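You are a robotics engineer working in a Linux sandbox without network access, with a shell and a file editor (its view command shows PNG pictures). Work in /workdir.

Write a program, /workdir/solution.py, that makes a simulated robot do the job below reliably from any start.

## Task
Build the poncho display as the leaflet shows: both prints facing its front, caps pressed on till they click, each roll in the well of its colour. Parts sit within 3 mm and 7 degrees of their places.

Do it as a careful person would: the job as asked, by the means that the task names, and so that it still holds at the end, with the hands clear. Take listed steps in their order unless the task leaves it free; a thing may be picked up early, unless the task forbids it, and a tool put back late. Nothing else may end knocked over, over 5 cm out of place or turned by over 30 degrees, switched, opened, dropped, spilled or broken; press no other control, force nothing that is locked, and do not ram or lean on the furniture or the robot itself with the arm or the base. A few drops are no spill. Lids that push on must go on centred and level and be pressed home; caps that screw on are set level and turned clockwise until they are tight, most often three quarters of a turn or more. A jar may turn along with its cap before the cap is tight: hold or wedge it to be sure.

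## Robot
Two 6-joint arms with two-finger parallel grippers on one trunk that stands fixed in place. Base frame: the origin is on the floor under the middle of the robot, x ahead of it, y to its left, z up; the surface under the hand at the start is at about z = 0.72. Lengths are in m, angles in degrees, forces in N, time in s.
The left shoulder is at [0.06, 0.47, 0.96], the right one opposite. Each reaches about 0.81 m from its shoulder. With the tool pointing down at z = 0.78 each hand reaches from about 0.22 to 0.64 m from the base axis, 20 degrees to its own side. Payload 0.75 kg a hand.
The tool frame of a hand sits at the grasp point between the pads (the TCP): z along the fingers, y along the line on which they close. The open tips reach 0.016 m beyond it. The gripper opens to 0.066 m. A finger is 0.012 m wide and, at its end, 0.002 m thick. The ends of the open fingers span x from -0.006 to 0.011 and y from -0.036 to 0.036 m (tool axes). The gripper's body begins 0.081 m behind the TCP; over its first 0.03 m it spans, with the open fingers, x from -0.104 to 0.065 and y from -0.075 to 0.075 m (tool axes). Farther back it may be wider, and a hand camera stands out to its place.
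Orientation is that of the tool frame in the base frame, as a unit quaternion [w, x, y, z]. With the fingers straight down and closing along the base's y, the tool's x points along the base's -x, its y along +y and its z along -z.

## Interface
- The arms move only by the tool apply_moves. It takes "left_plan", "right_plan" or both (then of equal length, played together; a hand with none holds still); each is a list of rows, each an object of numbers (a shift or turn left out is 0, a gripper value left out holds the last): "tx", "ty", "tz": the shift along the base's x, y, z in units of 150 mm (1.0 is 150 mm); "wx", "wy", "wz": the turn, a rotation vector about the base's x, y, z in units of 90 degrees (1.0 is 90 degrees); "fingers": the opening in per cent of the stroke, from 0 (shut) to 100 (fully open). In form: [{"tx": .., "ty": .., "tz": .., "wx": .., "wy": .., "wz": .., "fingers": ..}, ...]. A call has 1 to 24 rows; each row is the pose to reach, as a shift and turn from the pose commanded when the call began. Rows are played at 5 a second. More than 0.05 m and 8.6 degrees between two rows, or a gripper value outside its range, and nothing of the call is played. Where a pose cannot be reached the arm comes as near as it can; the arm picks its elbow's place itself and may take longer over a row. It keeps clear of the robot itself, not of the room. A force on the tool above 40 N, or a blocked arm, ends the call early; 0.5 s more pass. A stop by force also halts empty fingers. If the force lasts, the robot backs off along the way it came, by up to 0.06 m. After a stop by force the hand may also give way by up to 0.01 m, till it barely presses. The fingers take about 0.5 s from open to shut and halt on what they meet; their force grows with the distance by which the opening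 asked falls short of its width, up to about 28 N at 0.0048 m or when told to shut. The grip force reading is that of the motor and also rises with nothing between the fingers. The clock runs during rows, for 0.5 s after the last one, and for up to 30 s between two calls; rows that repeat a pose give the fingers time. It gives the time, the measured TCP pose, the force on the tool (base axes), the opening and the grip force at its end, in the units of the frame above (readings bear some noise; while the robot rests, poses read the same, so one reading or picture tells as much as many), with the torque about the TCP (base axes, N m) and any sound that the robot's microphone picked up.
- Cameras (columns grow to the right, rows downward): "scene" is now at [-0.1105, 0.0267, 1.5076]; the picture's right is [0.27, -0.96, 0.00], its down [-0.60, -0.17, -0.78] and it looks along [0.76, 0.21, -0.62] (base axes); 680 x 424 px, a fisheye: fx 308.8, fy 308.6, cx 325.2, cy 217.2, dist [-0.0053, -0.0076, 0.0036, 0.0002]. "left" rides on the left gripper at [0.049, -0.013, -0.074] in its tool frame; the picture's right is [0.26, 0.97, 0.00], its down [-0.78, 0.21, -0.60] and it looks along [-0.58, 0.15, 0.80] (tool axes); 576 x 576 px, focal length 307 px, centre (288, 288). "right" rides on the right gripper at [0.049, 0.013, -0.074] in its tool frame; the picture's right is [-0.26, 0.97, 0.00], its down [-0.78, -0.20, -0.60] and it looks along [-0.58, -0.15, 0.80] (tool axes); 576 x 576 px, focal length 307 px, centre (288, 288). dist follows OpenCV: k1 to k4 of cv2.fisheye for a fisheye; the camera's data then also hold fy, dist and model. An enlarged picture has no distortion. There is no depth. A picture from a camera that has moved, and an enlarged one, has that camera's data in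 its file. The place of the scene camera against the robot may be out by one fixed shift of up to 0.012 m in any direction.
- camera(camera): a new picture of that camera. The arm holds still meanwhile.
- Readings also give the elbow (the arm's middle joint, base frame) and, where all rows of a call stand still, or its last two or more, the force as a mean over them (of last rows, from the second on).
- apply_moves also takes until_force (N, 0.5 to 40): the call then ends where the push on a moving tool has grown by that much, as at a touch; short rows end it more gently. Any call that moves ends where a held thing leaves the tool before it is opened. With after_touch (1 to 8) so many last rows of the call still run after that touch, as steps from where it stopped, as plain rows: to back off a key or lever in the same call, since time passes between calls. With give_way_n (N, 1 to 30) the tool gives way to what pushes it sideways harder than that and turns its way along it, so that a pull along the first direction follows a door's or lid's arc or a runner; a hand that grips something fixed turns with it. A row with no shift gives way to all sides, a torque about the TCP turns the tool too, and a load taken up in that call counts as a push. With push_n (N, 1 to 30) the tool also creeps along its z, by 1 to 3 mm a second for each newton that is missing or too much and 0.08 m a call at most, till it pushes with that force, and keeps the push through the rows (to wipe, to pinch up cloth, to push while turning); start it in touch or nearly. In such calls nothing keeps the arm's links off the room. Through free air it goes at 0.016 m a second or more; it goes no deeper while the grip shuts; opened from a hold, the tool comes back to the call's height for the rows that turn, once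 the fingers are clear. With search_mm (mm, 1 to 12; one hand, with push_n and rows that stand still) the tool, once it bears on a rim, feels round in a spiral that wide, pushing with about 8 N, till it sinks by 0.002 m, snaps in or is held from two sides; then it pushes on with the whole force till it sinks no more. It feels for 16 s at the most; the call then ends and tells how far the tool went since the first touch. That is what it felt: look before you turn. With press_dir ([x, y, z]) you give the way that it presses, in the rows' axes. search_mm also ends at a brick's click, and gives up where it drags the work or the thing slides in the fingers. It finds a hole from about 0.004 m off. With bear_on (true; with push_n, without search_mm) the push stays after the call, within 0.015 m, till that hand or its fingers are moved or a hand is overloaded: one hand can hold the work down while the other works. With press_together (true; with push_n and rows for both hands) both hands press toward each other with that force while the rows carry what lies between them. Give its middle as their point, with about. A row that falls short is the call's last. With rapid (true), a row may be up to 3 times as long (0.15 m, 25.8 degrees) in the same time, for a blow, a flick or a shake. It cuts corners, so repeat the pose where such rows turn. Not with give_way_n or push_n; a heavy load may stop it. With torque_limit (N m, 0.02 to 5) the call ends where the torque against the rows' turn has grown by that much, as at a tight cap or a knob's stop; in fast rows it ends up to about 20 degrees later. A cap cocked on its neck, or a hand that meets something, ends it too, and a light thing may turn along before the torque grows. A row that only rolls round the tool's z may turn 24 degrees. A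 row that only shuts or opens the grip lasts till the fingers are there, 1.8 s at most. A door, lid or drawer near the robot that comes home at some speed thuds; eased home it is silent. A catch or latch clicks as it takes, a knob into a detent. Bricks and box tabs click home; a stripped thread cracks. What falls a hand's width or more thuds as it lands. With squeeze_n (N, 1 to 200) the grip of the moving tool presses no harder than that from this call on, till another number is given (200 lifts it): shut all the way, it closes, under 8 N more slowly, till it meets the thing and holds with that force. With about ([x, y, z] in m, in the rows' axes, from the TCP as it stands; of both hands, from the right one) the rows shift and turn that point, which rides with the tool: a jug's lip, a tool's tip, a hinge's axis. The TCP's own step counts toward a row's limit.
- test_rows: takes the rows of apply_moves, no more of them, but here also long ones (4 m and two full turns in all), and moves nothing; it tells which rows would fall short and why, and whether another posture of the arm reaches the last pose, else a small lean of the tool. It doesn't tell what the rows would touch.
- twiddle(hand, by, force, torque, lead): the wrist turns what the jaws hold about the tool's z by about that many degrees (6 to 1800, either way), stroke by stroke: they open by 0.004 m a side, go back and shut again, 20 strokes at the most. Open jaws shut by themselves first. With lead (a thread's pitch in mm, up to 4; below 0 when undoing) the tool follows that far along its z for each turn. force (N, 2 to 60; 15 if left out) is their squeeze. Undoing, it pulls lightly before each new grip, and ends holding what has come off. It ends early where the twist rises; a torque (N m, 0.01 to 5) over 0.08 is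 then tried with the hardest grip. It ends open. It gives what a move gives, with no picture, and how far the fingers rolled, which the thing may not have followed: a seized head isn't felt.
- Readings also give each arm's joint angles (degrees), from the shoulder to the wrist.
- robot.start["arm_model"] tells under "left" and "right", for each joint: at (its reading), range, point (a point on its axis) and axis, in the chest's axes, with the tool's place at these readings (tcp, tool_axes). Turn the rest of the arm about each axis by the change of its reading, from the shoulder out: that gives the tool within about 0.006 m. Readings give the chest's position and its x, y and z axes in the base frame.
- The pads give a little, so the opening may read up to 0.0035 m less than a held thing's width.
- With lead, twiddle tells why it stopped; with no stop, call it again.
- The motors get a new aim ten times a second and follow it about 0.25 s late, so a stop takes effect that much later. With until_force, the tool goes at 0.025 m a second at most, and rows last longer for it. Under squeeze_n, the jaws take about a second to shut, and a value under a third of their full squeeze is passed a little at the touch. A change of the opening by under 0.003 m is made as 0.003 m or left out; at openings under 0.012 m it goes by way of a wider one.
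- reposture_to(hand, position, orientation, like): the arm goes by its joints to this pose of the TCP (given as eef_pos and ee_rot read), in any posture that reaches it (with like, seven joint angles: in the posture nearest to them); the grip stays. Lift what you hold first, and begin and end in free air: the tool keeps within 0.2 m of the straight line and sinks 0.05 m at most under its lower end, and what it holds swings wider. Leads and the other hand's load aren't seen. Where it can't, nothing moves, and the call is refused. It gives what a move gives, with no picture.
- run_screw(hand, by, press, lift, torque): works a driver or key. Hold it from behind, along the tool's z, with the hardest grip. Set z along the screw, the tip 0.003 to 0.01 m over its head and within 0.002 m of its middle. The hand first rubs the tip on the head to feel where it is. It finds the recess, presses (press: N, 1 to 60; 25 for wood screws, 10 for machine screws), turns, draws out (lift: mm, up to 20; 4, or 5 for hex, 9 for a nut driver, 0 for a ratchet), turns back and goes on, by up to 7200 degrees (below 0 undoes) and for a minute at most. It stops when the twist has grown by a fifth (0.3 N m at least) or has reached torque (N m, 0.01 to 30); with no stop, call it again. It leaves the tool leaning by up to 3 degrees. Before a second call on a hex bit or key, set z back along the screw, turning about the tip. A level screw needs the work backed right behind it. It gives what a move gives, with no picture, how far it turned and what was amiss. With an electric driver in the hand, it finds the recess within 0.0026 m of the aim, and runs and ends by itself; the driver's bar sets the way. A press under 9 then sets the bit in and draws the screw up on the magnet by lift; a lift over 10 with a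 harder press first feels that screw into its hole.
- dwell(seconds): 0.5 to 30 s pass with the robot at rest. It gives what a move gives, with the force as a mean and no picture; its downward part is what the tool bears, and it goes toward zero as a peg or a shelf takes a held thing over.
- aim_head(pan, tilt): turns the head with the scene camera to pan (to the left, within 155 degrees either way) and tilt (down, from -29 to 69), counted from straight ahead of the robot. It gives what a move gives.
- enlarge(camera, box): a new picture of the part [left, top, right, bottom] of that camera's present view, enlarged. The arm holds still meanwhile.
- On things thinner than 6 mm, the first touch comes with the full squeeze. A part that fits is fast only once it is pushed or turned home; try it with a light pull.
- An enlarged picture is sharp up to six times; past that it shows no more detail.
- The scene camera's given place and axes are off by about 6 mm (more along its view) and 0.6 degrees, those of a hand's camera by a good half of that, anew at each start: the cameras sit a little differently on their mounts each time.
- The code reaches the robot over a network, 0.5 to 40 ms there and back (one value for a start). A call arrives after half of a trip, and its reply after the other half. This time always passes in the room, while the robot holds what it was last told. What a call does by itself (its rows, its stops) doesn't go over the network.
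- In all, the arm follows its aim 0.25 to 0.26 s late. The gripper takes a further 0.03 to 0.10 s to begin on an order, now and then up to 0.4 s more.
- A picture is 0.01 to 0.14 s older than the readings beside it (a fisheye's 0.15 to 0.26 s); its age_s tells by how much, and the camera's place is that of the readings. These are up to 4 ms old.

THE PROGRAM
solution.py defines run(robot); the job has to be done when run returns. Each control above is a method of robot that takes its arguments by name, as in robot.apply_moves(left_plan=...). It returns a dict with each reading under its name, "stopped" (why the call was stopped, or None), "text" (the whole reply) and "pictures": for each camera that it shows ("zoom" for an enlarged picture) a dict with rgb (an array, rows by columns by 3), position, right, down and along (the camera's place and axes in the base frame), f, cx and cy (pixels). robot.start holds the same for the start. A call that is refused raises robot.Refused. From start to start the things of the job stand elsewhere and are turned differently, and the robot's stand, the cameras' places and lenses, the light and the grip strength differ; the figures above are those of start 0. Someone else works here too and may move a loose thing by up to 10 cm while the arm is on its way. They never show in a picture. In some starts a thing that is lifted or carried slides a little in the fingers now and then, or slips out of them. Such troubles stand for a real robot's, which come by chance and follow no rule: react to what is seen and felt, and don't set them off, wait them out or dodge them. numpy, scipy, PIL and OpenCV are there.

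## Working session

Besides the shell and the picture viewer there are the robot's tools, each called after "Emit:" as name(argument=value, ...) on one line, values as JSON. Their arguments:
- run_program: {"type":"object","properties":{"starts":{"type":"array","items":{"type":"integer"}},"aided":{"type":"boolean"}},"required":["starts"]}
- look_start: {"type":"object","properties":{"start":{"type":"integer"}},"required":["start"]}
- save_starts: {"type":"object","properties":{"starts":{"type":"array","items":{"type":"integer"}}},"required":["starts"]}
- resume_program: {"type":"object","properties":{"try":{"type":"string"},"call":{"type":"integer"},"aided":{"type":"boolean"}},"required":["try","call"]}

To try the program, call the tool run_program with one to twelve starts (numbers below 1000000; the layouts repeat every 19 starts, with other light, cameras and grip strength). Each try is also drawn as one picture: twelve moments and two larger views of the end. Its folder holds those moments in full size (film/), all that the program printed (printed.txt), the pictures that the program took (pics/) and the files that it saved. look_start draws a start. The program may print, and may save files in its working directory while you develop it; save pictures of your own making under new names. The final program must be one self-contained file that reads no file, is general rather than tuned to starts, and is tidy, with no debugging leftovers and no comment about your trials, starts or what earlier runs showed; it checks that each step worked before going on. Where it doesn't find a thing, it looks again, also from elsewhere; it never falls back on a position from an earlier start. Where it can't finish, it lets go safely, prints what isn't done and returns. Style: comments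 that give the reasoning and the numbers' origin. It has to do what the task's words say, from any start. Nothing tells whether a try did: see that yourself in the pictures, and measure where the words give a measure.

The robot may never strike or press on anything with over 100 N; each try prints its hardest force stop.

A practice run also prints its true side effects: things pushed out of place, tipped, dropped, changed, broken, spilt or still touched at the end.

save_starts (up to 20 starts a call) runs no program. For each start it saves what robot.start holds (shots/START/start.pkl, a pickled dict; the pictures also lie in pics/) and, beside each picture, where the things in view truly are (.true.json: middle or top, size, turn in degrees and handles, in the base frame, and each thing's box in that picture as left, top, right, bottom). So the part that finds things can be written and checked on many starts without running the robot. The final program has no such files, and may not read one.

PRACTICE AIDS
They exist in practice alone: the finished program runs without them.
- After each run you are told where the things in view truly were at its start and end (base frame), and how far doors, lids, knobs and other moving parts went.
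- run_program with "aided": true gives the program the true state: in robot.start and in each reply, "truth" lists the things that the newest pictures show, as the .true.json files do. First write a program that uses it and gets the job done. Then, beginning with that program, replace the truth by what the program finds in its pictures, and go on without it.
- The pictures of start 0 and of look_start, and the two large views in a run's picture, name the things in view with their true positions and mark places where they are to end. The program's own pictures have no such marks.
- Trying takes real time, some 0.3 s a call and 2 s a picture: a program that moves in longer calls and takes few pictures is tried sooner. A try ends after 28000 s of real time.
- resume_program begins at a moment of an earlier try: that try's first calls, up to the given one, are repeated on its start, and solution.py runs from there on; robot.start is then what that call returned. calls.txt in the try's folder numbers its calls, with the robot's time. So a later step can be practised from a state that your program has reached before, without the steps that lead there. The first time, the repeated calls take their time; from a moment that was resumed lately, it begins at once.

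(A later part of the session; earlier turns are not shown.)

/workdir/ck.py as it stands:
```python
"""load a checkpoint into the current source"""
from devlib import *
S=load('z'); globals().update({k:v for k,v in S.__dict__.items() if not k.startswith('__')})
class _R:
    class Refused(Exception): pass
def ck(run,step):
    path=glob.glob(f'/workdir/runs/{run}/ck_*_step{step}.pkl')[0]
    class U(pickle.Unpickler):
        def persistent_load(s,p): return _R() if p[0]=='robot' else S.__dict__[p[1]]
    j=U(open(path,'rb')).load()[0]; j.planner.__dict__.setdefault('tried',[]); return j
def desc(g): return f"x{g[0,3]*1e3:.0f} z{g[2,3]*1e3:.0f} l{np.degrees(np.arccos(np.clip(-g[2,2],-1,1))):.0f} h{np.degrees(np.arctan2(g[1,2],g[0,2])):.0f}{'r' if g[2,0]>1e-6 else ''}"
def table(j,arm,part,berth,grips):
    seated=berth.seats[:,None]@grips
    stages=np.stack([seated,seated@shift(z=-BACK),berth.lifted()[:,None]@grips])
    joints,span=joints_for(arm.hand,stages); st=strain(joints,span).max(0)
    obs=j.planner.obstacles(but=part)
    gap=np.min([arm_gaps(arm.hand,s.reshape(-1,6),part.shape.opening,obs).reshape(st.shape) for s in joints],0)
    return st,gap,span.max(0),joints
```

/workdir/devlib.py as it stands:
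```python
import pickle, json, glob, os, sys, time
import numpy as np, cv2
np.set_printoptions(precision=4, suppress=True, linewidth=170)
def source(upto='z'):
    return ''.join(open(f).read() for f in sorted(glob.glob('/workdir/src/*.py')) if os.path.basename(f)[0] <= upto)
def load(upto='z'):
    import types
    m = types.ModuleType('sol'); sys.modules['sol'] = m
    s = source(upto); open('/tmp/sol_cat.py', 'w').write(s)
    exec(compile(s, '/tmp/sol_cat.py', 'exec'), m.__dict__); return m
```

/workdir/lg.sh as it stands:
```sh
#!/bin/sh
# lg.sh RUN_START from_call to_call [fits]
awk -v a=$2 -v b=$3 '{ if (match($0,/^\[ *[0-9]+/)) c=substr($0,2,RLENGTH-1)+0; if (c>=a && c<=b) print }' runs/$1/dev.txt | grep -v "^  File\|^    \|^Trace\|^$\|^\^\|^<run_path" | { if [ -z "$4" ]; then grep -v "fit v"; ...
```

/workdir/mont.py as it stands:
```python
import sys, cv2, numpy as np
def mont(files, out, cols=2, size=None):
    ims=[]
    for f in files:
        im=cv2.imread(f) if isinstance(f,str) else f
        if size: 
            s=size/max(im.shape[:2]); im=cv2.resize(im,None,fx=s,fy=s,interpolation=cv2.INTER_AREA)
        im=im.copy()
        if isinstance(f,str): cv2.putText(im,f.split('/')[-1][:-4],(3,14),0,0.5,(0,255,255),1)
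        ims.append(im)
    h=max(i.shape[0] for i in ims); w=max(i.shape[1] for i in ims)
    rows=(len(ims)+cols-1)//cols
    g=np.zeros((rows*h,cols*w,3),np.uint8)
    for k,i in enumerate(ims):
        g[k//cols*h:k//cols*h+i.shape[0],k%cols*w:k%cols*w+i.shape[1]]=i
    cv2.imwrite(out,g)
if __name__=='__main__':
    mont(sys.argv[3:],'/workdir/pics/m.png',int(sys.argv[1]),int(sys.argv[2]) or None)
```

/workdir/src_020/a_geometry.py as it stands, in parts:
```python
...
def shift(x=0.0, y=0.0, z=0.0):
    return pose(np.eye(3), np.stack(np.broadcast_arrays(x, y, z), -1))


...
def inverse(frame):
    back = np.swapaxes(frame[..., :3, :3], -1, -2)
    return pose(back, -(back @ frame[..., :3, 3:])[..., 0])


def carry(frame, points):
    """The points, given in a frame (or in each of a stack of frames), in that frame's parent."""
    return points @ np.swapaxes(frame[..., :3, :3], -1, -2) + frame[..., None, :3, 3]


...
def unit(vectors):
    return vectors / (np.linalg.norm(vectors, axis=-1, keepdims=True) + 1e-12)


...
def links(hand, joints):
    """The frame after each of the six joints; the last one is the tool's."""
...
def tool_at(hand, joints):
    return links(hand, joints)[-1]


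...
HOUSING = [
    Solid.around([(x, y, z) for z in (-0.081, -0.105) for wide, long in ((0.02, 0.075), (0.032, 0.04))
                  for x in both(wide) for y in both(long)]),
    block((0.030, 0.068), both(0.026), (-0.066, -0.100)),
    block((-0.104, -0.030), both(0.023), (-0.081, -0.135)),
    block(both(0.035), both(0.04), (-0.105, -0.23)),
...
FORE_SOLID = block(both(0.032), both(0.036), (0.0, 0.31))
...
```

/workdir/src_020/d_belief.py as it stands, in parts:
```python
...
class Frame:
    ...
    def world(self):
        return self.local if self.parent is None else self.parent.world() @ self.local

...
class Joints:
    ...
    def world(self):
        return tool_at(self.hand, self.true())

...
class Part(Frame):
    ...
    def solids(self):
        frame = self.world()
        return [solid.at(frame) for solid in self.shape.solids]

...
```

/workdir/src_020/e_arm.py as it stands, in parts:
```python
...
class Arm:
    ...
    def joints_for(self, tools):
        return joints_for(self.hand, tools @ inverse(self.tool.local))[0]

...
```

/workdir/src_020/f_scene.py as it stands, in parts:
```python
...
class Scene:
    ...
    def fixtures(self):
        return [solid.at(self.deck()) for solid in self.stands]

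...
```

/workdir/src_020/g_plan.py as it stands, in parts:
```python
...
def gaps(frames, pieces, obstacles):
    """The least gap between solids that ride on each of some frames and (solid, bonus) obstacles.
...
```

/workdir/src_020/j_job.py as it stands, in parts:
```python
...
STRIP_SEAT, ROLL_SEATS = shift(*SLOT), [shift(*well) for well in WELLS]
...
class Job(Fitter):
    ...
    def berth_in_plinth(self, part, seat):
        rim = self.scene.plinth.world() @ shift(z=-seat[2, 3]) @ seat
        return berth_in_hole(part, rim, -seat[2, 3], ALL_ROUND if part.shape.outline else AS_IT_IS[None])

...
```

```bash
cd /workdir && ./lg.sh 020_start88 380 410; echo; ./lg.sh 020_start109 644 670
```

```text
[381 613s] CONFIRM blue roll 32 grip [x0 z75 lean40 head-105] [48.1 -0. 56.9]
[381 613s] CONFIRM plinth 42
[381 613s] HEIGHT_OVER blue roll -19.2 rel [-0.6 0.1 -19.3 0.1 -0. 0. ]
[381 613s] HEIGHT_OVER blue roll -19.2 rel [-0.6 0.1 -19.3 0.1 -0. 0. ]
[382 617s] GRIP left 50 -> 50.5
[383 619s] l move 2.1s to [0.409,-0.071,0.859] err [-0.7 0. 0.4] w=50.5 F=[10.4,-16.7,-5.4]
[385 619s] CONFIRM plinth 50
[385 619s] CONFIRM blue roll 73
[385 619s] SITS blue roll True [0.9 -0.3 0.6 -0.2 0.1 135. ]
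[385 619s] CHECKPOINT step14 cpu 126
[385 619s] STEP 15 fit_roll [3]
[386 619s] SITS green roll False [-322.5 -82.1 -19.5 -0.2 0.1 89.8]
[386 619s] LEG green roll cost 2.0 left home [x-3 z80 lean35 head15]
[387 625s] l move 6.3s to [0.311,0.265,0.85] err [-0.2 -2.1 -0.4] w=58.4 F=[0.4,-3.2,3.7]
[389 625s] CONFIRM green roll 45
[390 628s] l move 2.7s to [0.335,0.27,0.809] err [-1.2 0.5 -1. ] w=58.4 F=[-4.4,4.7,4.1]
[391 629s] GRIP left 0 -> 36.6
[392 632s] text: apply_moves ['stopped in row 8 (left hand): the held thing left the tool; the commanded pose is now the measured one'] 
[393 633s] reposture left 0.8s moved [-0.1 0.5 -0.2]
[394 634s] reposture right 0.7s moved [0. 0. 0.]
[394 634s] l move 4.3s to [0.335,0.27,0.838] err [3.3 -1.5 7.9] w=0.0 F=[-1.6,3.1,-0.5]
[394 634s] TROUBLE ^^^^^^^^^^^^^^^^^^^
[395 635s] GRIP left 0 -> 0.0
[395 635s] LOSE green roll at [0.343,0.269,0.767] yaw 0 tilt 1
[396 636s] GRIP left 12 -> 11.9
[397 638s] l move 1.9s to [0.318,0.263,0.875] err [-0.3 0.8 0.8] w=11.9 F=[1.2,0.1,-7.3]
[399 642s] l move 4.8s to [0.279,0.411,1.094] err [0.2 0.6 0.7] w=11.9 F=[0.8,-0.6,-5.8]
[400 642s] CONFIRM green roll 2
[402 642s] FIND green roll at [0.341,0.273,0.729] yaw 0 tilt 0
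[402 642s] SITS green roll False [-322.1 -84. -19.4 -0.2 0.1 89.8]
[402 642s] LEG green roll cost 2.2 left home [x-0 z87 lean28 head30]
[403 649s] l move 6.5s to [0.32,0.261,0.86] err [0.9 0.5 0.5] w=58.4 F=[0.6,-1.5,3.6]
[405 649s] CONFIRM green roll 42
[406 651s] l move 2.4s to [0.339,0.272,0.816] err [0.2 -1. 0.1] w=58.4 F=[0.2,-2.3,4.0]
[407 652s] GRIP left 0 -> 36.6
[408 654s] l move 2.0s to [0.339,0.271,0.846] err [-0.4 0.7 -0.7] w=36.6 F=[0.6,0.1,-9.1]
[410 654s] CONFIRM green roll 34 grip [x0 z86 lean27 head29] [39.7 0.7 76.5]

[644 1100s] CONFIRM green roll 37 grip [x1 z85 lean27 head44] [40.2 0.4 75.2]
[644 1100s] CONFIRM plinth 25
[644 1100s] HEIGHT_OVER green roll -12.8 rel [-0.4 -2.3 -12.9 -0.4 -0.1 -0.1]
[644 1100s] HEIGHT_OVER green roll -12.8 rel [-0.4 -2.3 -12.9 -0.4 -0.1 -0.1]
[645 1104s] GRIP left 50 -> 49.7
[646 1106s] l move 2.2s to [0.521,0.078,0.887] err [0.9 -1.5 2.3] w=49.7 F=[11.1,-7.6,-4.1]
[648 1106s] CONFIRM plinth 24
[648 1106s] CONFIRM green roll 42
[648 1106s] SITS green roll True [1.7 0.8 2.1 0.6 -0.1 120. ]
[648 1106s] CHECKPOINT step16 cpu 239
[648 1106s] STEP 17 fit_roll [4]
[649 1106s] SITS blue roll False [271.5 -69.7 -21. 0.5 0.5 -89.7]
[649 1106s] LEG blue roll cost 3.5 left home [x-0 z75 lean76 head-75]
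[650 1113s] l move 6.8s to [0.576,0.424,0.816] err [1. 1. 0.1] w=57.7 F=[-10.4,-2.4,6.4]
[652 1113s] CONFIRM blue roll 90
[653 1116s] l move 2.8s to [0.584,0.376,0.805] err [-0.2 -0.3 -0.7] w=57.7 F=[-11.1,-1.8,5.5]
[654 1118s] GRIP left 0 -> 35.3
[655 1119s] text: apply_moves ['stopped in row 5 (left hand): the held thing left the tool; the commanded pose is now the measured one'] 
[656 1120s] reposture left 0.8s moved [0. 0. 0.]
[657 1121s] reposture right 0.7s moved [0. 0. 0.]
[657 1121s] l move 3.4s to [0.585,0.376,0.835] err [-0.7 -1.1 -2.9] w=0.0 F=[3.3,1.5,-2.9]
[657 1121s] TROUBLE ^^^^^^^^^^^^^^^^^^^
[658 1122s] GRIP left 0 -> 0.0
[658 1122s] LOSE blue roll at [0.585,0.375,0.757] yaw -0 tilt 0
[659 1123s] GRIP left 12 -> 11.9
[660 1125s] l move 2.0s to [0.576,0.408,0.841] err [-1.2 -0. -0.1] w=11.9 F=[9.8,1.6,-8.3]
[662 1131s] l move 5.7s to [0.279,0.411,1.094] err [-0.7 1. -1.2] w=11.9 F=[5.5,-0.9,2.4]
[663 1131s] CONFIRM blue roll -40
[666 1131s] FIND blue roll not found
[667 1131s] CONFIRM blue roll 48
[667 1131s] FIND blue roll at [0.586,0.382,0.76] yaw -68 tilt 97
[667 1131s] SITS blue roll False [276.1 -68.8 10.4 -17.7 95.5 16.4]
[667 1131s] LEG blue roll cost 3.5 left home [x-4 z76 lean70 head-0]
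[669 1144s] l move 12.9s to [0.551,0.474,0.8] err [1.1 0.6 -0.4] w=57.7 F=[-3.2,-0.6,3.5]
```

```bash
cd /workdir && ./lg.sh 020_start71 318 375; echo; ./lg.sh 020_start107 300 314
```

```text
[318 503s] r move 3.1s to [0.47,-0.106,0.995] err [0.8 0.1 0.7] w=54.1 F=[-14.9,-13.2,-5.4]
[320 503s] CONFIRM post 60
[320 503s] CONFIRM cap 54
[321 505s] r move 2.4s to [0.473,-0.097,0.961] err [-0. -0.2 -0.4] w=18.0 F=[2.9,2.1,4.4]
[322 507s] r move 1.5s to [0.473,-0.097,0.945] err [0.3 0.4 0.8] w=18.0 F=[1.7,1.7,5.6]
[323 508s] r push [0. 0. -3.] err [-0.4 -0.8 -0.1] w=18.4 F=[-2.8,-3.5,6.1]
[324 509s] r push [0. 0. -6.] err [0.5 -0.8 -0.8] w=19.0 F=[-3.0,-2.3,11.5]
[325 511s] r push [0. 0. -9.] err [0.9 -1.3 -1. ] w=19.0 F=[1.1,2.0,13.9]
[326 512s] r push [0. 0. -12.] err [-1.3 -4.5 -1. ] w=19.4 F=[-5.5,-4.0,8.7]
[327 513s] r push [0. 0. -15.] err [1.1 -3.1 -2.2] w=20.1 F=[-7.1,-6.9,18.6]
[328 515s] r push [0. 0. -0.] err [0.1 -0.8 0.1] w=29.2 F=[6.3,6.1,-4.8]
[329 517s] r move 2.0s to [0.473,-0.097,0.98] err [0.1 -0.7 -0.3] w=54.1 F=[-13.8,-11.9,-4.9]
[329 517s] CHECKPOINT step10 cpu 103
[329 517s] STEP 11 fit_strip []
[330 517s] SITS strip False [-0.1 195.3 -28.8 0. -1.2 -178.4]
[330 517s] LEG strip cost 21.4 left shift [x-53 z33 lean33 head-0 rolled] -> [x80 z33 lean44 head180]
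[331 522s] r move 4.4s to [0.279,-0.411,1.094] err [0.3 -0.8 -0. ] w=54.1 F=[6.3,3.0,5.0]
[333 528s] l move 6.9s to [0.39,0.13,0.804] err [-0.4 0.2 -0.7] w=26.5 F=[-7.3,6.6,3.7]
[335 528s] CONFIRM strip 136
[337 532s] reposture left 0.8s moved [-0.3 -0.7 0.2]
[338 533s] reposture right 0.8s moved [0. 0. 0.]
[338 533s] l move 4.2s to [0.389,0.102,0.762] err [-12.7 -24.9 13.3] w=26.9 F=[-0.2,-1.2,-0.7]
[338 533s] TROUBLE ~~~~~~^^^^^^^^^^^^^^^^^^^^^^^^^^^^^^^^^^^^^^^^^
[339 534s] GRIP left 39 -> 38.8
[340 536s] l move 1.9s to [0.377,0.097,0.804] err [0.2 -0.3 -0.8] w=38.8 F=[8.8,-6.6,-8.4]
[342 536s] CONFIRM red roll -28
[342 536s] LOSE red roll at [0.406,0.289,0.729] yaw -0 tilt 0
[344 543s] l move 7.1s to [0.279,0.411,1.094] err [0.1 0.8 0.8] w=38.8 F=[0.4,0.0,-5.8]
[345 543s] CONFIRM red roll -46
[349 543s] FIND red roll not found
[350 543s] CONFIRM red roll 58
[350 543s] FIND red roll at [0.408,0.292,0.764] yaw 75 tilt 97
[350 543s] SITS strip False [0. 195.8 -29.2 0.6 -1.3 -178.1]
[350 543s] LEG strip cost 15.1 left shift [x-27 z33 lean11 head-0 rolled] -> [x80 z33 lean44 head180]
[351 553s] l move 10.4s to [0.389,0.085,0.811] err [0.1 1.2 -0.9] w=25.5 F=[-9.4,9.1,1.7]
[353 553s] CONFIRM strip 161
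[354 556s] l move 2.6s to [0.39,0.076,0.761] err [-0.4 -0.2 0.6] w=25.5 F=[-8.4,9.0,5.0]
[355 557s] GRIP left 0 -> 3.7
[356 559s] l move 2.0s to [0.39,0.073,0.797] err [0.1 -1.4 0.7] w=3.7 F=[3.7,-3.7,-6.8]
[358 559s] CONFIRM strip 102 grip [x-24 z34 lean11 head-4 rolled] [16.9 0.2 37.8]
[360 570s] l move 10.9s to [0.355,0.325,0.792] err [1. -0.5 -0.3] w=3.7 F=[1.7,-0.8,4.8]
[362 570s] CONFIRM strip 84 grip [x-26 z33 lean11 head-0 rolled] [18.6 0.4 37.5]
[363 573s] l move 3.4s to [0.354,0.323,0.76] err [0.5 0.8 2.5] w=3.7 F=[-5.3,3.2,13.0]
[364 574s] GRIP left 10 -> 9.9
[366 584s] l move 9.1s to [0.355,0.429,0.763] err [-1.5 -0.6 -0.3] w=9.9 F=[-5.3,-1.4,4.4]
[367 585s] GRIP left 0 -> 3.7
[368 587s] l move 1.9s to [0.354,0.429,0.793] err [0.2 -0.2 -0.4] w=3.7 F=[7.2,1.2,-9.1]
[370 587s] CONFIRM strip 81 grip [x79 z31 lean44 head180] [-34.5 0.8 77.2]
[370 587s] LEG strip cost 10.8 left home [x79 z31 lean44 head180]
[372 596s] l move 9.1s to [0.587,0.122,0.814] err [2. 2.7 1.9] w=3.7 F=[-16.7,7.4,5.1]
[373 599s] l move 3.2s to [0.581,0.12,0.807] err [1.2 3.4 0.5] w=4.1 F=[-3.5,2.9,4.5]
[375 599s] CONFIRM strip 12 grip [x79 z28 lean45 head180] [-35.9 1.2 75.6]
[375 599s] CONFIRM plinth 36

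[300 470s] CONFIRM post 51
[300 470s] CONFIRM cap 65
[301 472s] r move 2.3s to [0.486,-0.165,0.96] err [0.5 -0.4 -0.2] w=18.2 F=[2.3,0.5,4.4]
[302 474s] r move 1.6s to [0.486,-0.165,0.945] err [0.3 0.1 0.3] w=18.2 F=[3.7,1.1,5.5]
[303 475s] r push [0. 0. -3.] err [0.1 -0.2 0. ] w=18.2 F=[10.5,7.2,2.7]
[304 477s] r push [0. 0. -6.] err [-0.9 -2.8 -0.4] w=18.5 F=[-2.3,-0.7,0.9]
[305 479s] r push [0. 0. -9.] err [2.7 -1.3 -1.5] w=18.8 F=[-3.3,-1.0,12.2]
[306 480s] r push [0. 0. -12.] err [-0. -5.7 -1.3] w=19.1 F=[5.0,4.2,12.6]
[307 482s] r push [0. 0. -15.] err [3.3 -4.4 -2.5] w=19.8 F=[-11.2,-7.0,17.5]
[308 482s] text: apply_moves ['stopped in row 2 (right hand): the force on the tool passed its limit at 40 N (the readings are from after the stop); the commanded pose is
[309 484s] reposture left 1.3s moved [0. 0. 0.1]
[310 484s] reposture right 0.8s moved [0. 0. 0.]
[311 487s] r move 2.1s to [0.487,-0.165,0.98] err [0.3 0.2 3.1] w=54.1 F=[10.8,7.1,0.4]
[311 487s] CHECKPOINT step10 cpu 94
[311 487s] STEP 11 fit_strip []
[312 487s] SITS strip False [35.9 -49.3 -27.9 0.2 0.1 0.3]
[312 487s] LEG strip cost 2.2 right home [x27 z33 lean0 head2]
[314 495s] r move 8.2s to [0.33,-0.084,0.812] err [1.1 0.2 0.1] w=26.1 F=[-5.4,-7.1,3.0]
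```

```bash
cd /workdir && sed -n '/^def shoulder/,$p' src/a_geometry.py | sed -n '/^class Solid/,$p'; cat rep.py | head -60
```

```text
from devlib import *
from mont import mont
S=load('f'); globals().update({k:v for k,v in S.__dict__.items() if not k.startswith('__')})
class Eye:
    def __init__(s,T): s.T=T
    def world(s): return s.T
def read(run):
    f=open(glob.glob(f'/workdir/runs/{run}*/dev.pkl')[0],'rb'); V={}; F=[]; M=[]
    while True:
        try: e=pickle.load(f)
        except Exception: break
        if e[0]=='view': V[e[1]]=e
        elif e[0]=='fit': F.append(e)
        else: M.append(e)
    return V,F,M
def mkview(e):
    rgb=cv2.imdecode(np.frombuffer(e[4],np.uint8),1)[...,::-1]
    return View(dict(rgb=np.ascontiguousarray(rgb),f=e[5],cx=e[6][0]+.5,cy=e[6][1]+.5),Eye(e[7]))
def covers_of(f): return [(Solid(c.astype(float),p.astype(float)),g) for c,p,g in f[9]]
def overlay(V,F,no,size=500,crop=False,name=None):
    v=mkview(V[no]); k=size/v.size[0]; box=(0,0,v.size[0])
    fs=[f for f in F if f[1]==no and len(f[8]) and (name is None or name in f[2])]
    if name=='best': fs=sorted([f for f in F if f[1]==no and len(f[8]) and 'plinth' not in f[2]],key=lambda f:len(f[8])*(f[7]-.5))[-1:]
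    if crop and fs:
        p=v.trace(fs[-1][6],fs[-1][8].astype(float))[0]; r=np.ptp(p,axis=0).max()*.6+8; c=(p.min(0)+p.max(0))/2; box=(c[0]-r,c[1]-r,2*r); k=size/box[2]
    A=np.array([[k,0,(.5-box[0])*k-.5],[0,k,(.5-box[1])*k-.5]])
    src=v.rgb if k>=1 else cv2.GaussianBlur(v.rgb,(0,0),.4/k)
    im=cv2.warpAffine(src,A,(size,size),flags=cv2.INTER_LINEAR)
    for f in fs:
        p,n,_=v.trace(f[6],f[8].astype(float)); miss,ok=v.edge_near(p,n,2); ok&=np.abs(miss)<1.3
        for (x,y),o in zip(p@A[:,:2].T+A[:,2],ok): cv2.circle(im,(int(x*16),int(y*16)),14,(0,255,255) if o else (255,0,255),-1,cv2.LINE_AA,4)
    cv2.putText(im,f"v{no} "+' '.join(f"{f[2][:4]}{f[7]:.2f}" for f in fs),(3,14),0,.45,(255,255,0),1)
    return np.ascontiguousarray(im[...,::-1])
if __name__=='__main__':
    # rep.py run cols size v1 v2c run2:v3 ...
    run=sys.argv[1]; V,F,M=read(run); out=[]
    for a in sys.argv[4:]:
        if ':' in a: run,a=a.split(':'); V,F,M=read(run)
        out.append(overlay(V,F,int(a.rstrip('cnb')),int(sys.argv[3]),a.endswith('c'),'none' if a.endswith('n') else 'best' if a.endswith('b') else None))
    mont(out,'/workdir/pics/m.png',int(sys.argv[2]))
28:--- ctx4: refactor finished (Job.build/attempt/audit/back_out); dry.py N = offline dry run (logic + planner); dev.py has run() with RESUME/STOP
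```

```bash
cd /workdir && cat src/a_geometry.py; cat src/d_belief.py | sed -n '60,160p'
```

```text
"""Builds the poncho display in the leaflet's order: posts, sign, caps, strip, rolls.

The arms are soft and their readings are degrees off, while the fits have half a millimetre of
play. So one Kalman filter holds the errors of the arms and cameras together with the poses of
all parts, and is fed by matching the parts' edges in the pictures. A planner picks hand and
grip for each part, and sets a part down for a new grip where no single grip will do.

Lengths are in metres. Poses are 4 x 4 matrices; a small change of pose is a twist, a shift
followed by a rotation vector. Angles are in radians, but for the turn_* helpers and leans.
"""
import itertools
from contextlib import contextmanager, suppress
from dataclasses import dataclass, field
from functools import cached_property, partial

import cv2
import numpy as np
from scipy.optimize import linear_sum_assignment
from scipy.sparse.csgraph import dijkstra
from scipy.spatial import ConvexHull
from scipy.spatial.transform import Rotation

MM = 0.001
DEG = np.pi / 180


class Trouble(Exception):
    """A step did not work out; the text says what was seen or felt."""


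# ---------------------------------------------------------------------------------- poses

def spin(vector):
    vector = np.asarray(vector, float)
    return Rotation.from_rotvec(vector.reshape(-1, 3)).as_matrix().reshape(vector.shape + (3,))


def pose(rotation, place):
    rotation, place = np.asarray(rotation, float), np.asarray(place, float)
    result = np.zeros(np.broadcast_shapes(rotation.shape[:-2], place.shape[:-1]) + (4, 4))
    result[..., :3, :3], result[..., :3, 3], result[..., 3, 3] = rotation, place, 1
    return result


def shift(x=0.0, y=0.0, z=0.0):
    return pose(np.eye(3), np.stack(np.broadcast_arrays(x, y, z), -1))


def turn(axis, degrees):
    return pose(spin(np.multiply.outer(np.radians(degrees), axis)), np.zeros(3))


def turn_x(degrees):
    return turn((1, 0, 0), degrees)


def turn_y(degrees):
    return turn((0, 1, 0), degrees)


def turn_z(degrees):
    return turn((0, 0, 1), degrees)


def inverse(frame):
    back = np.swapaxes(frame[..., :3, :3], -1, -2)
    return pose(back, -(back @ frame[..., :3, 3:])[..., 0])


def carry(frame, points):
    """The points, given in a frame (or in each of a stack of frames), in that frame's parent."""
    return points @ np.swapaxes(frame[..., :3, :3], -1, -2) + frame[..., None, :3, 3]


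def twist(change):
    return pose(spin(change[..., 3:]), change[..., :3])


def untwist(frame):
    turns = Rotation.from_matrix(frame[..., :3, :3].reshape(-1, 3, 3)).as_rotvec()
    return np.concatenate([frame[..., :3, 3], turns.reshape(frame.shape[:-2] + (3,))], -1)


def adjoint(frame):
    """Takes a twist given in a frame to that frame's parent."""
    rotation, result = frame[:3, :3], np.zeros((6, 6))
    result[:3, :3] = result[3:, 3:] = rotation
    result[:3, 3:] = np.cross(frame[:3, 3], rotation.T).T
    return result


def wrench(point, force):
    return np.r_[force, np.cross(point, force)]


def apart(first, second):
    """Distance and angle between two poses."""
    change = untwist(inverse(first) @ second)
    return np.linalg.norm(change[..., :3], axis=-1), np.linalg.norm(change[..., 3:], axis=-1)


def between(first, second, shares):
    """Poses on the straight way from one pose to another."""
    return first @ twist(np.multiply.outer(shares, untwist(inverse(first) @ second)))


def yaw_of(frame):
    return np.degrees(np.arctan2(frame[1, 0], frame[0, 0]))


def tilt_of(frame):
    return np.degrees(np.arccos(np.clip(frame[2, 2], -1, 1)))


def wrapped(degrees, period=360):
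    return (degrees + period / 2) % period - period / 2


def unit(vectors):
    return vectors / (np.linalg.norm(vectors, axis=-1, keepdims=True) + 1e-12)


def spread(shifts, turns):
    """Covariance of a pose from standard deviations in millimetres and degrees."""
    return np.diag(np.r_[np.ones(3) * shifts * MM, np.ones(3) * turns * DEG] ** 2)


# --------------------------------------------------------------------------------- solids

@dataclass
class Solid:
    """A convex body, for telling what hides what and what would touch what."""
    corners: np.ndarray
    planes: np.ndarray

    @classmethod
    def around(cls, points):
        points = np.array(points, float)
        hull = ConvexHull(points)
        return cls(points[hull.vertices], np.unique(hull.equations.round(6), axis=0))

    def at(self, frame):
        return Solid(carry(frame, self.corners), self.planes @ inverse(frame))

    def hides(self, eye, points, grown):
        """Which of the points the body, grown by a margin, hides from an eye."""
        start = self.planes[:, :3] @ eye + self.planes[:, 3] - grown
        rate = self.planes[:, :3] @ (points - eye).T
        share = -start[:, None] / np.where(np.abs(rate) < 1e-12, 1e-12, rate)
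        enters = np.where(rate < 0, share, 0).max(0)
        leaves = np.where(rate < 0, 1, share).min(0)
        return np.maximum(enters, 0) < np.minimum(leaves, 1)

    @cached_property
    def wire(self):
        """Points along the edges, at most 8 mm apart, with the corners among them."""
        on_planes = (np.abs(self.planes[:, :3] @ self.corners.T + self.planes[:, 3:]) < 1e-5).astype(int)
        ends = self.corners[np.argwhere(np.triu(on_planes.T @ on_planes, 1) >= 2)]
        return np.vstack([self.corners] + [np.linspace(a, b, int(np.linalg.norm(a - b) / 0.008) + 2)[1:-1]
                                           for a, b in ends])


def block(xs, ys, zs):
    return Solid.around(list(itertools.product(xs, ys, zs)))


def round_solid(outline, sides=12):
    """A body of revolution about z from (radius, height) pairs."""
    angles = np.arange(sides) * 2 * np.pi / sides
    return Solid.around([(r * np.cos(a), r * np.sin(a), z) for r, z in outline for a in angles])


def both(value):
    return -value, value


# ------------------------------------------------------------------------------- the arms

# Link lengths and joint ranges as robot.start["arm_model"] gives them; its third joint is fixed.
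SIDE = {'left': 1, 'right': -1}
UPPER_ARM = np.array([0.05955, 0.0, 0.3])
FOREARM, HAND = 0.3, 0.19974
LOWEST = np.radians([-175, -104, 2, -175, 0, -175])
HIGHEST = np.radians([175, 70, 178, 175, 126, 175])


def shoulder(hand):
    return np.array([0.06, 0.47 * SIDE[hand], 0.96])


def links(hand, joints):
    """The frame after each of the six joints; the last one is the tool's."""
    q, sign = np.degrees(np.moveaxis(joints, -1, 0)), -SIDE[hand]
    steps = [shift(*shoulder(hand)) @ turn_z(sign * q[0]), turn_y(q[1]),
             shift(*UPPER_ARM) @ turn_y(q[2]), turn_z(sign * q[3]),
             shift(z=FOREARM) @ turn_y(q[4]), turn_z(sign * q[5]) @ shift(z=HAND)]
    return list(itertools.accumulate(steps, np.matmul))


def tool_at(hand, joints):
    return links(hand, joints)[-1]


def jacobian(hand, joints):
    """The twist of the tool, in the base frame, for a turn of each joint."""
    frames, sign = links(hand, joints), -SIDE[hand]
    axes = [sign * f[:3, 2] if k in (0, 3, 5) else f[:3, 1] for k, f in enumerate(frames)]
    return np.array([np.r_[np.cross(f[:3, 3], axis), axis] for f, axis in zip(frames, axes)]).T


def joints_for(hand, tool):
    """The joints for a tool pose (elbow up, wrist bent forward) and the shoulder-to-wrist span."""
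    wrist = tool[..., :3, 3] - HAND * tool[..., :3, 2] - shoulder(hand)
    span, upper = np.linalg.norm(wrist, axis=-1), np.linalg.norm(UPPER_ARM)
    crank = np.arctan2(UPPER_ARM[0], UPPER_ARM[2])
    bend = np.arccos(np.clip((span ** 2 - upper ** 2 - FOREARM ** 2) / (2 * upper * FOREARM), -1, 1))
    swing = np.arctan2(wrist[..., 1], wrist[..., 0])
    lift = (np.arctan2(np.hypot(wrist[..., 0], wrist[..., 1]), wrist[..., 2]) - crank
            - np.arctan2(FOREARM * np.sin(bend), upper + FOREARM * np.cos(bend)))
    rest = inverse(turn_z(swing / DEG) @ turn_y((lift + bend + crank) / DEG)) @ tool
    sign = -SIDE[hand]
    return np.stack([sign * swing, lift, bend + crank,
                     sign * np.arctan2(rest[..., 1, 2], rest[..., 0, 2]),
                     np.arccos(np.clip(rest[..., 2, 2], -1, 1)),
                     sign * np.arctan2(rest[..., 2, 1], -rest[..., 2, 0])], -1), span


def attitude(heading, lean, rolled=False):
    """The tool leaning from straight down toward a heading, its jaws level.

    The hand camera is on the lower side, or on the upper one if the tool is rolled over."""
    return turn_z(heading) @ turn_y(180 - np.asarray(lean)) @ turn_z(180 * np.asarray(rolled))


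# The gripper in the tool frame: the task's figures, and the rest as the scene camera shows it.
STROKE, TIP = 0.066, 0.016
FINGER = Solid.around([(x, y, z) for xs, thick, z in (((-0.006, 0.011), 0.003, TIP),
                                                      ((-0.020, 0.030), 0.033, -0.055),
                                                      ((-0.020, 0.030), 0.036, -0.081))
                       for x in xs for y in (0, thick)])
MIRROR = np.diag([1.0, -1.0, 1.0, 1.0])
HOUSING = [
    Solid.around([(x, y, z) for z in (-0.081, -0.105) for wide, long in ((0.02, 0.075), (0.032, 0.04))
                  for x in both(wide) for y in both(long)]),
    block((0.030, 0.068), both(0.026), (-0.066, -0.100)),
    block((-0.104, -0.030), both(0.023), (-0.081, -0.135)),
    block(both(0.035), both(0.04), (-0.105, -0.23)),
]
UPPER_SOLID = block((-0.035, 0.095), both(0.04), (-0.03, 0.33))
FORE_SOLID = block(both(0.032), both(0.036), (0.0, 0.31))
# The robot's own platform, and the turrets that the arms stand on.
TRUNK = [block((-0.4, 0.184), both(0.62), (0.5, 0.833))] + [
    block((-0.04, 0.15), (0.37 * side, 0.57 * side), (0.8, 1.0)) for side in SIDE.values()]


def fingers(opening):
    return [FINGER.at(side @ shift(y=opening / 2)) for side in (np.eye(4), MIRROR)]
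        before = self.saved()
        try:
            yield
        finally:
            self.restore(before)


class Frame:
    """An estimated pose against a parent frame, or against the base."""

    def __init__(self, belief, local, doubt, parent=None):
        self.belief, self.local, self.parent = belief, local, parent
        belief.join(self, doubt)

    def world(self):
        return self.local if self.parent is None else self.parent.world() @ self.local

    def rates(self):
        return adjoint(self.world())

    def correct(self, change):
        self.local = self.local @ twist(change)


class Joints:
    """An arm's readings and the constant offsets by which its joints truly differ from them."""
    parent = None

    def __init__(self, belief, hand):
        self.belief, self.hand, self.reading, self.offset = belief, hand, np.zeros(6), np.zeros(6)
        # The task says that a hand lies some millimetres and up to 6 degrees off: the degrees
        # have to be in the wrist, as the long links would make centimetres of them.
        belief.join(self, np.diag(np.radians([1.0, 1.0, 1.5, 3.5, 3.5, 3.5]) ** 2))

    def true(self):
        return self.reading + self.offset

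    def world(self):
        return tool_at(self.hand, self.true())

    def rates(self):
        return jacobian(self.hand, self.true())

    def correct(self, change):
        self.offset = self.offset + change
        # A linear step leaves an error of the order of its square.
        self.belief.loosen(self, np.eye(6) * (0.5 * change @ change) ** 2)


class Part(Frame):
    """A thing of the job. Its parent is the tool that holds it, the plinth it sits in, or none."""

    def __init__(self, belief, name, shape, colour):
        super().__init__(belief, np.eye(4), spread(1, 1))
        self.name, self.shape, self.colour = name, shape, colour
        self.known = False

    def solids(self):
        frame = self.world()
        return [solid.at(frame) for solid in self.shape.solids]

    def corners(self):
        return np.vstack([solid.corners for solid in self.solids()])

    def unsettle(self, doubt, kept=1.0):
        """Adds doubt, but none about a round part's own axis: no picture would ever settle that."""
        axes = np.r_[np.ones(5), 0 if self.shape.outline else 1]
        self.belief.loosen(self, doubt * np.outer(axes, axes), kept)

    def put(self, frame, doubt, parent=None):
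        """Starts the estimate anew from a pose in the base frame."""
        self.parent, self.known = parent, True
        self.local = frame if parent is None else inverse(parent.world()) @ frame
        self.unsettle(doubt, kept=0.0)

    def move(self, change):
        """Changes the estimate in its own axes; its error stays the same motion in the room."""
        into, covariance = adjoint(inverse(change)), self.belief.covariance
        self.local = self.local @ change
        covariance[self.slot] = into @ covariance[self.slot]
        covariance[:, self.slot] = covariance[:, self.slot] @ into.T

    def lose(self):
        """Keeps the last pose only as a hint for the search."""
        self.local, self.parent, self.known = self.world(), None, False

    def twins(self):
        """The turns after which a post or a roll looks much the same; a lying one may be end for end."""
        turns = turn_z(np.arange(0, 360, 90 if self.shape is POST else 360))
        if self.shape in (POST, ROLL) and tilt_of(self.world()) > 45:
            high = self.shape.solids[0].corners[:, 2].max()
            turns = np.vstack([turns, shift(z=high) @ turn_x(180) @ turns])
        return turns
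```

```bash
cd /workdir && cat > /tmp/g1.py <<'E'
import sys; sys.path.insert(0,'/workdir')
from ck import *
for run,step in (('020_start71',10),('020_start90',10),('020_start109',10)):
    j=ck(run,step); sc=j.scene; arm=sc.arms[0]
    leg=j.planner.leg(sc.strip,j.berth_in_plinth(sc.strip,STRIP_SEAT)); print(run,leg.cost,desc(leg.grip))
    T=sc.strip.world()@leg.grip
    for back in (0,.01,.02,.03,.05):
        q=arm.joints_for(T@shift(z=-back)); fr=links('left',q)
        out=[]
        for p in sc.parts[:8]+[None]:
            obs=[(s,0) for s in (p.solids() if p else sc.fixtures())]
            g=[gaps(fr[5][None],[h],obs)[0] for h in HOUSING]+[gaps(fr[3][None],[FORE_SOLID],obs)[0]]
            if min(g)<.02: out.append((p.name if p else 'stands',(np.array(g)*1e3).round(0).tolist()))
        print(back,np.degrees(q).round(0),out)
E
python3 /tmp/g1.py; grep -n "fit v" runs/020_start71/dev.txt | awk -F'[][ ]+' '$2>=334 && $2<=346' | cut -c1-150; grep -n "^\[338" runs/020_start71/dev.txt | cut -c1-250
```

```text
020_start71 21.372507907410082 x-53 z33 l33 h-0r
0 [ 38.  37. 104.  58.  30.  78.] [('sign', [13.0, 30.0, 30.0, 30.0, 30.0]), ('red roll', [30.0, 30.0, 7.0, 30.0, 30.0])]
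0.01 [ 38.  36. 105.  57.  31.  79.] [('sign', [13.0, 30.0, 30.0, 30.0, 30.0]), ('red roll', [30.0, 30.0, 7.0, 30.0, 30.0])]
0.02 [ 37.  34. 106.  56.  31.  80.] [('sign', [13.0, 30.0, 30.0, 30.0, 30.0]), ('red roll', [30.0, 30.0, 7.0, 30.0, 30.0])]
0.03 [ 36.  33. 106.  55.  32.  80.] [('sign', [13.0, 30.0, 30.0, 30.0, 30.0]), ('red roll', [30.0, 30.0, 7.0, 30.0, 30.0])]
0.05 [ 35.  29. 108.  53.  34.  82.] [('sign', [14.0, 30.0, 30.0, 30.0, 30.0]), ('red roll', [30.0, 30.0, 7.0, 30.0, 30.0])]
020_start90 20.52587965447795 x-53 z33 l33 h-0r
0 [ 38.  37. 103.  58.  30.  79.] [('sign', [17.0, 30.0, 30.0, 30.0, 30.0]), ('red roll', [30.0, 30.0, 7.0, 30.0, 30.0])]
0.01 [ 38.  36. 104.  57.  31.  79.] [('sign', [17.0, 30.0, 30.0, 30.0, 30.0]), ('red roll', [30.0, 30.0, 7.0, 30.0, 30.0])]
0.02 [ 37.  34. 105.  56.  31.  80.] [('sign', [17.0, 30.0, 30.0, 30.0, 30.0]), ('red roll', [30.0, 30.0, 7.0, 30.0, 30.0])]
0.03 [ 36.  33. 106.  55.  32.  80.] [('sign', [17.0, 30.0, 30.0, 30.0, 30.0]), ('red roll', [30.0, 30.0, 7.0, 30.0, 30.0])]
0.05 [ 35.  29. 108.  53.  34.  82.] [('sign', [17.0, 30.0, 30.0, 30.0, 30.0]), ('red roll', [30.0, 30.0, 7.0, 30.0, 30.0])]
020_start109 21.15704066720986 x-53 z33 l33 h-0r
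0 [ 38.  37. 103.  58.  30.  78.] [('sign', [14.0, 30.0, 30.0, 30.0, 30.0]), ('red roll', [30.0, 30.0, 7.0, 30.0, 30.0])]
0.01 [ 38.  36. 104.  57.  31.  79.] [('sign', [14.0, 30.0, 30.0, 30.0, 30.0]), ('red roll', [30.0, 30.0, 7.0, 30.0, 30.0])]
0.02 [ 37.  34. 105.  56.  31.  80.] [('sign', [14.0, 30.0, 30.0, 30.0, 30.0]), ('red roll', [30.0, 30.0, 7.0, 30.0, 30.0])]
0.03 [ 36.  33. 106.  55.  32.  80.] [('sign', [15.0, 30.0, 30.0, 30.0, 30.0]), ('red roll', [30.0, 30.0, 7.0, 30.0, 30.0])]
0.05 [ 35.  29. 108.  53.  34.  82.] [('sign', [15.0, 30.0, 30.0, 30.0, 30.0]), ('red roll', [30.0, 30.0, 7.0, 30.0, 30.0])]
857:[335   528s]    fit v135 s strip n=190 share=0.98 d=[-0.1 -0.6 -0.   0.3  0.   0.1] 0.2s
858:[335   528s]    fit v134 l strip n=145 share=0.81 d=[ 0.4  0.4 -0.7 -0.4  0.4  0.3] 0.1s
879:[341   536s]    fit v136 s red roll n=88 share=0.01 d=[-0.   0.1  0.   0.   0.   0. ] 0.0s
880:[342   536s]    fit v137 s red roll n=101 share=0.09 d=[-1.7  5.1  0.  -0.1 -0.1 -0. ] 0.1s
881:[342   536s]    fit v137 s red roll n=125 share=0.22 d=[-24.7  -8.7  -0.    0.    0.    0. ] 0.1s
885:[345   543s]    fit v138 s red roll n=138 share=0.09 d=[-2.5  0.3 -0.   0.2  0.3  0. ] 0.1s
886:[345   543s]    fit v138 s red roll n=148 share=0.19 d=[-24.8  -8.9  -0.1   0.1  -0.1   0. ] 0.2s
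861:[338   533s]    reposture right 0.8s moved [0. 0. 0.]
862:[338   533s]    l move 4.2s to [0.389, 0.102, 0.762] err [-12.7 -24.9  13.3] dq [ 3.07 -0.93 -0.96  0.92 -0.01 -1.02] w=26.9 F=[-0.2, -1.2, -0.7]
863:[338   533s] TROUBLE ~~~~~~^^^^^^^^^^^^^^^^^^^^^^^^^^^^^^^^^^^^^^^^^
```

```bash
cd /workdir && cat > /tmp/hm.py <<'E'
import sys; sys.path.insert(0,'/workdir')
from ck import *
from mont import mont
cands=[]
for run in sys.argv[1:]:
    j=ck(run,12); off={a.hand:a.joints.offset for a in j.scene.arms}; q={}
    f=open(f'/workdir/runs/{run}/dev.pkl','rb')
    while True:
        try: e=pickle.load(f)
        except Exception: break
        if e[0]=='move': q[e[1]]=e[5]+off[e[1]]
        if e[0]=='view' and e[2]=='scene':
            for h in q:
                T=inverse(e[7])@tool_at(h,q[h]); P=carry(T,np.array([[-.08,0,-.12],[-.13,0,-.15],[-.13,0,-.07],[0,0,-.16],[0,0,-.07]])); px=P[:,:2]/P[:,2:]*e[5]+e[6]
                if (px>5).all() and (px<2*np.array(e[6])-5).all() if False else ((px>5)&(px<570)).all():
                    cands.append((abs(unit(P[0])@T[:3,1]),abs(unit(P[0])@T[:3,0]),e[5]/P[0,2],run,e,T))
print(len(cands))
out=[]
def draw(c):
    _,_,s,run,e,T=c; rgb=cv2.imdecode(np.frombuffer(e[4],np.uint8),1); rgb=(255*(rgb/255.)**.55).astype(np.uint8)
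    P=carry(T,np.array([[-.03,0,-.13]])); ctr=(P[:,:2]/P[:,2:]*e[5]+e[6])[0]; r=s*.125; k=420/(2*r)
    A=np.array([[k,0,(r-ctr[0])*k],[0,k,(r-ctr[1])*k]]); im=cv2.warpAffine(rgb,A,(420,420),flags=cv2.INTER_CUBIC)
    for so,col in zip(HOUSING,((0,255,0),(255,255,0),(0,0,255),(255,0,255))):
        W=carry(T,so.corners); px=(W[:,:2]/W[:,2:]*e[5]+e[6])@A[:,:2].T+A[:,2]
        cv2.polylines(im,[cv2.convexHull((px*16).astype(np.int32))],True,col,1,cv2.LINE_AA,4)
    cv2.putText(im,f'{run} v{e[1]} y{c[0]:.2f} x{c[1]:.2f} {s/1e3:.1f}',(3,14),0,.45,(0,0,0),1); return im
for c in sorted(cands,key=lambda c:-c[0]*min(c[2],1500)**.1)[:6]: out.append(draw(c))
for c in sorted(cands,key=lambda c:-c[1]*min(c[2],1500)**.1)[:3]: out.append(draw(c))
mont(out,'/workdir/pics/m.png',3)
E
python3 /tmp/hm.py 020_start71 020_start80 020_start102 020_start94
```

```text
197
```

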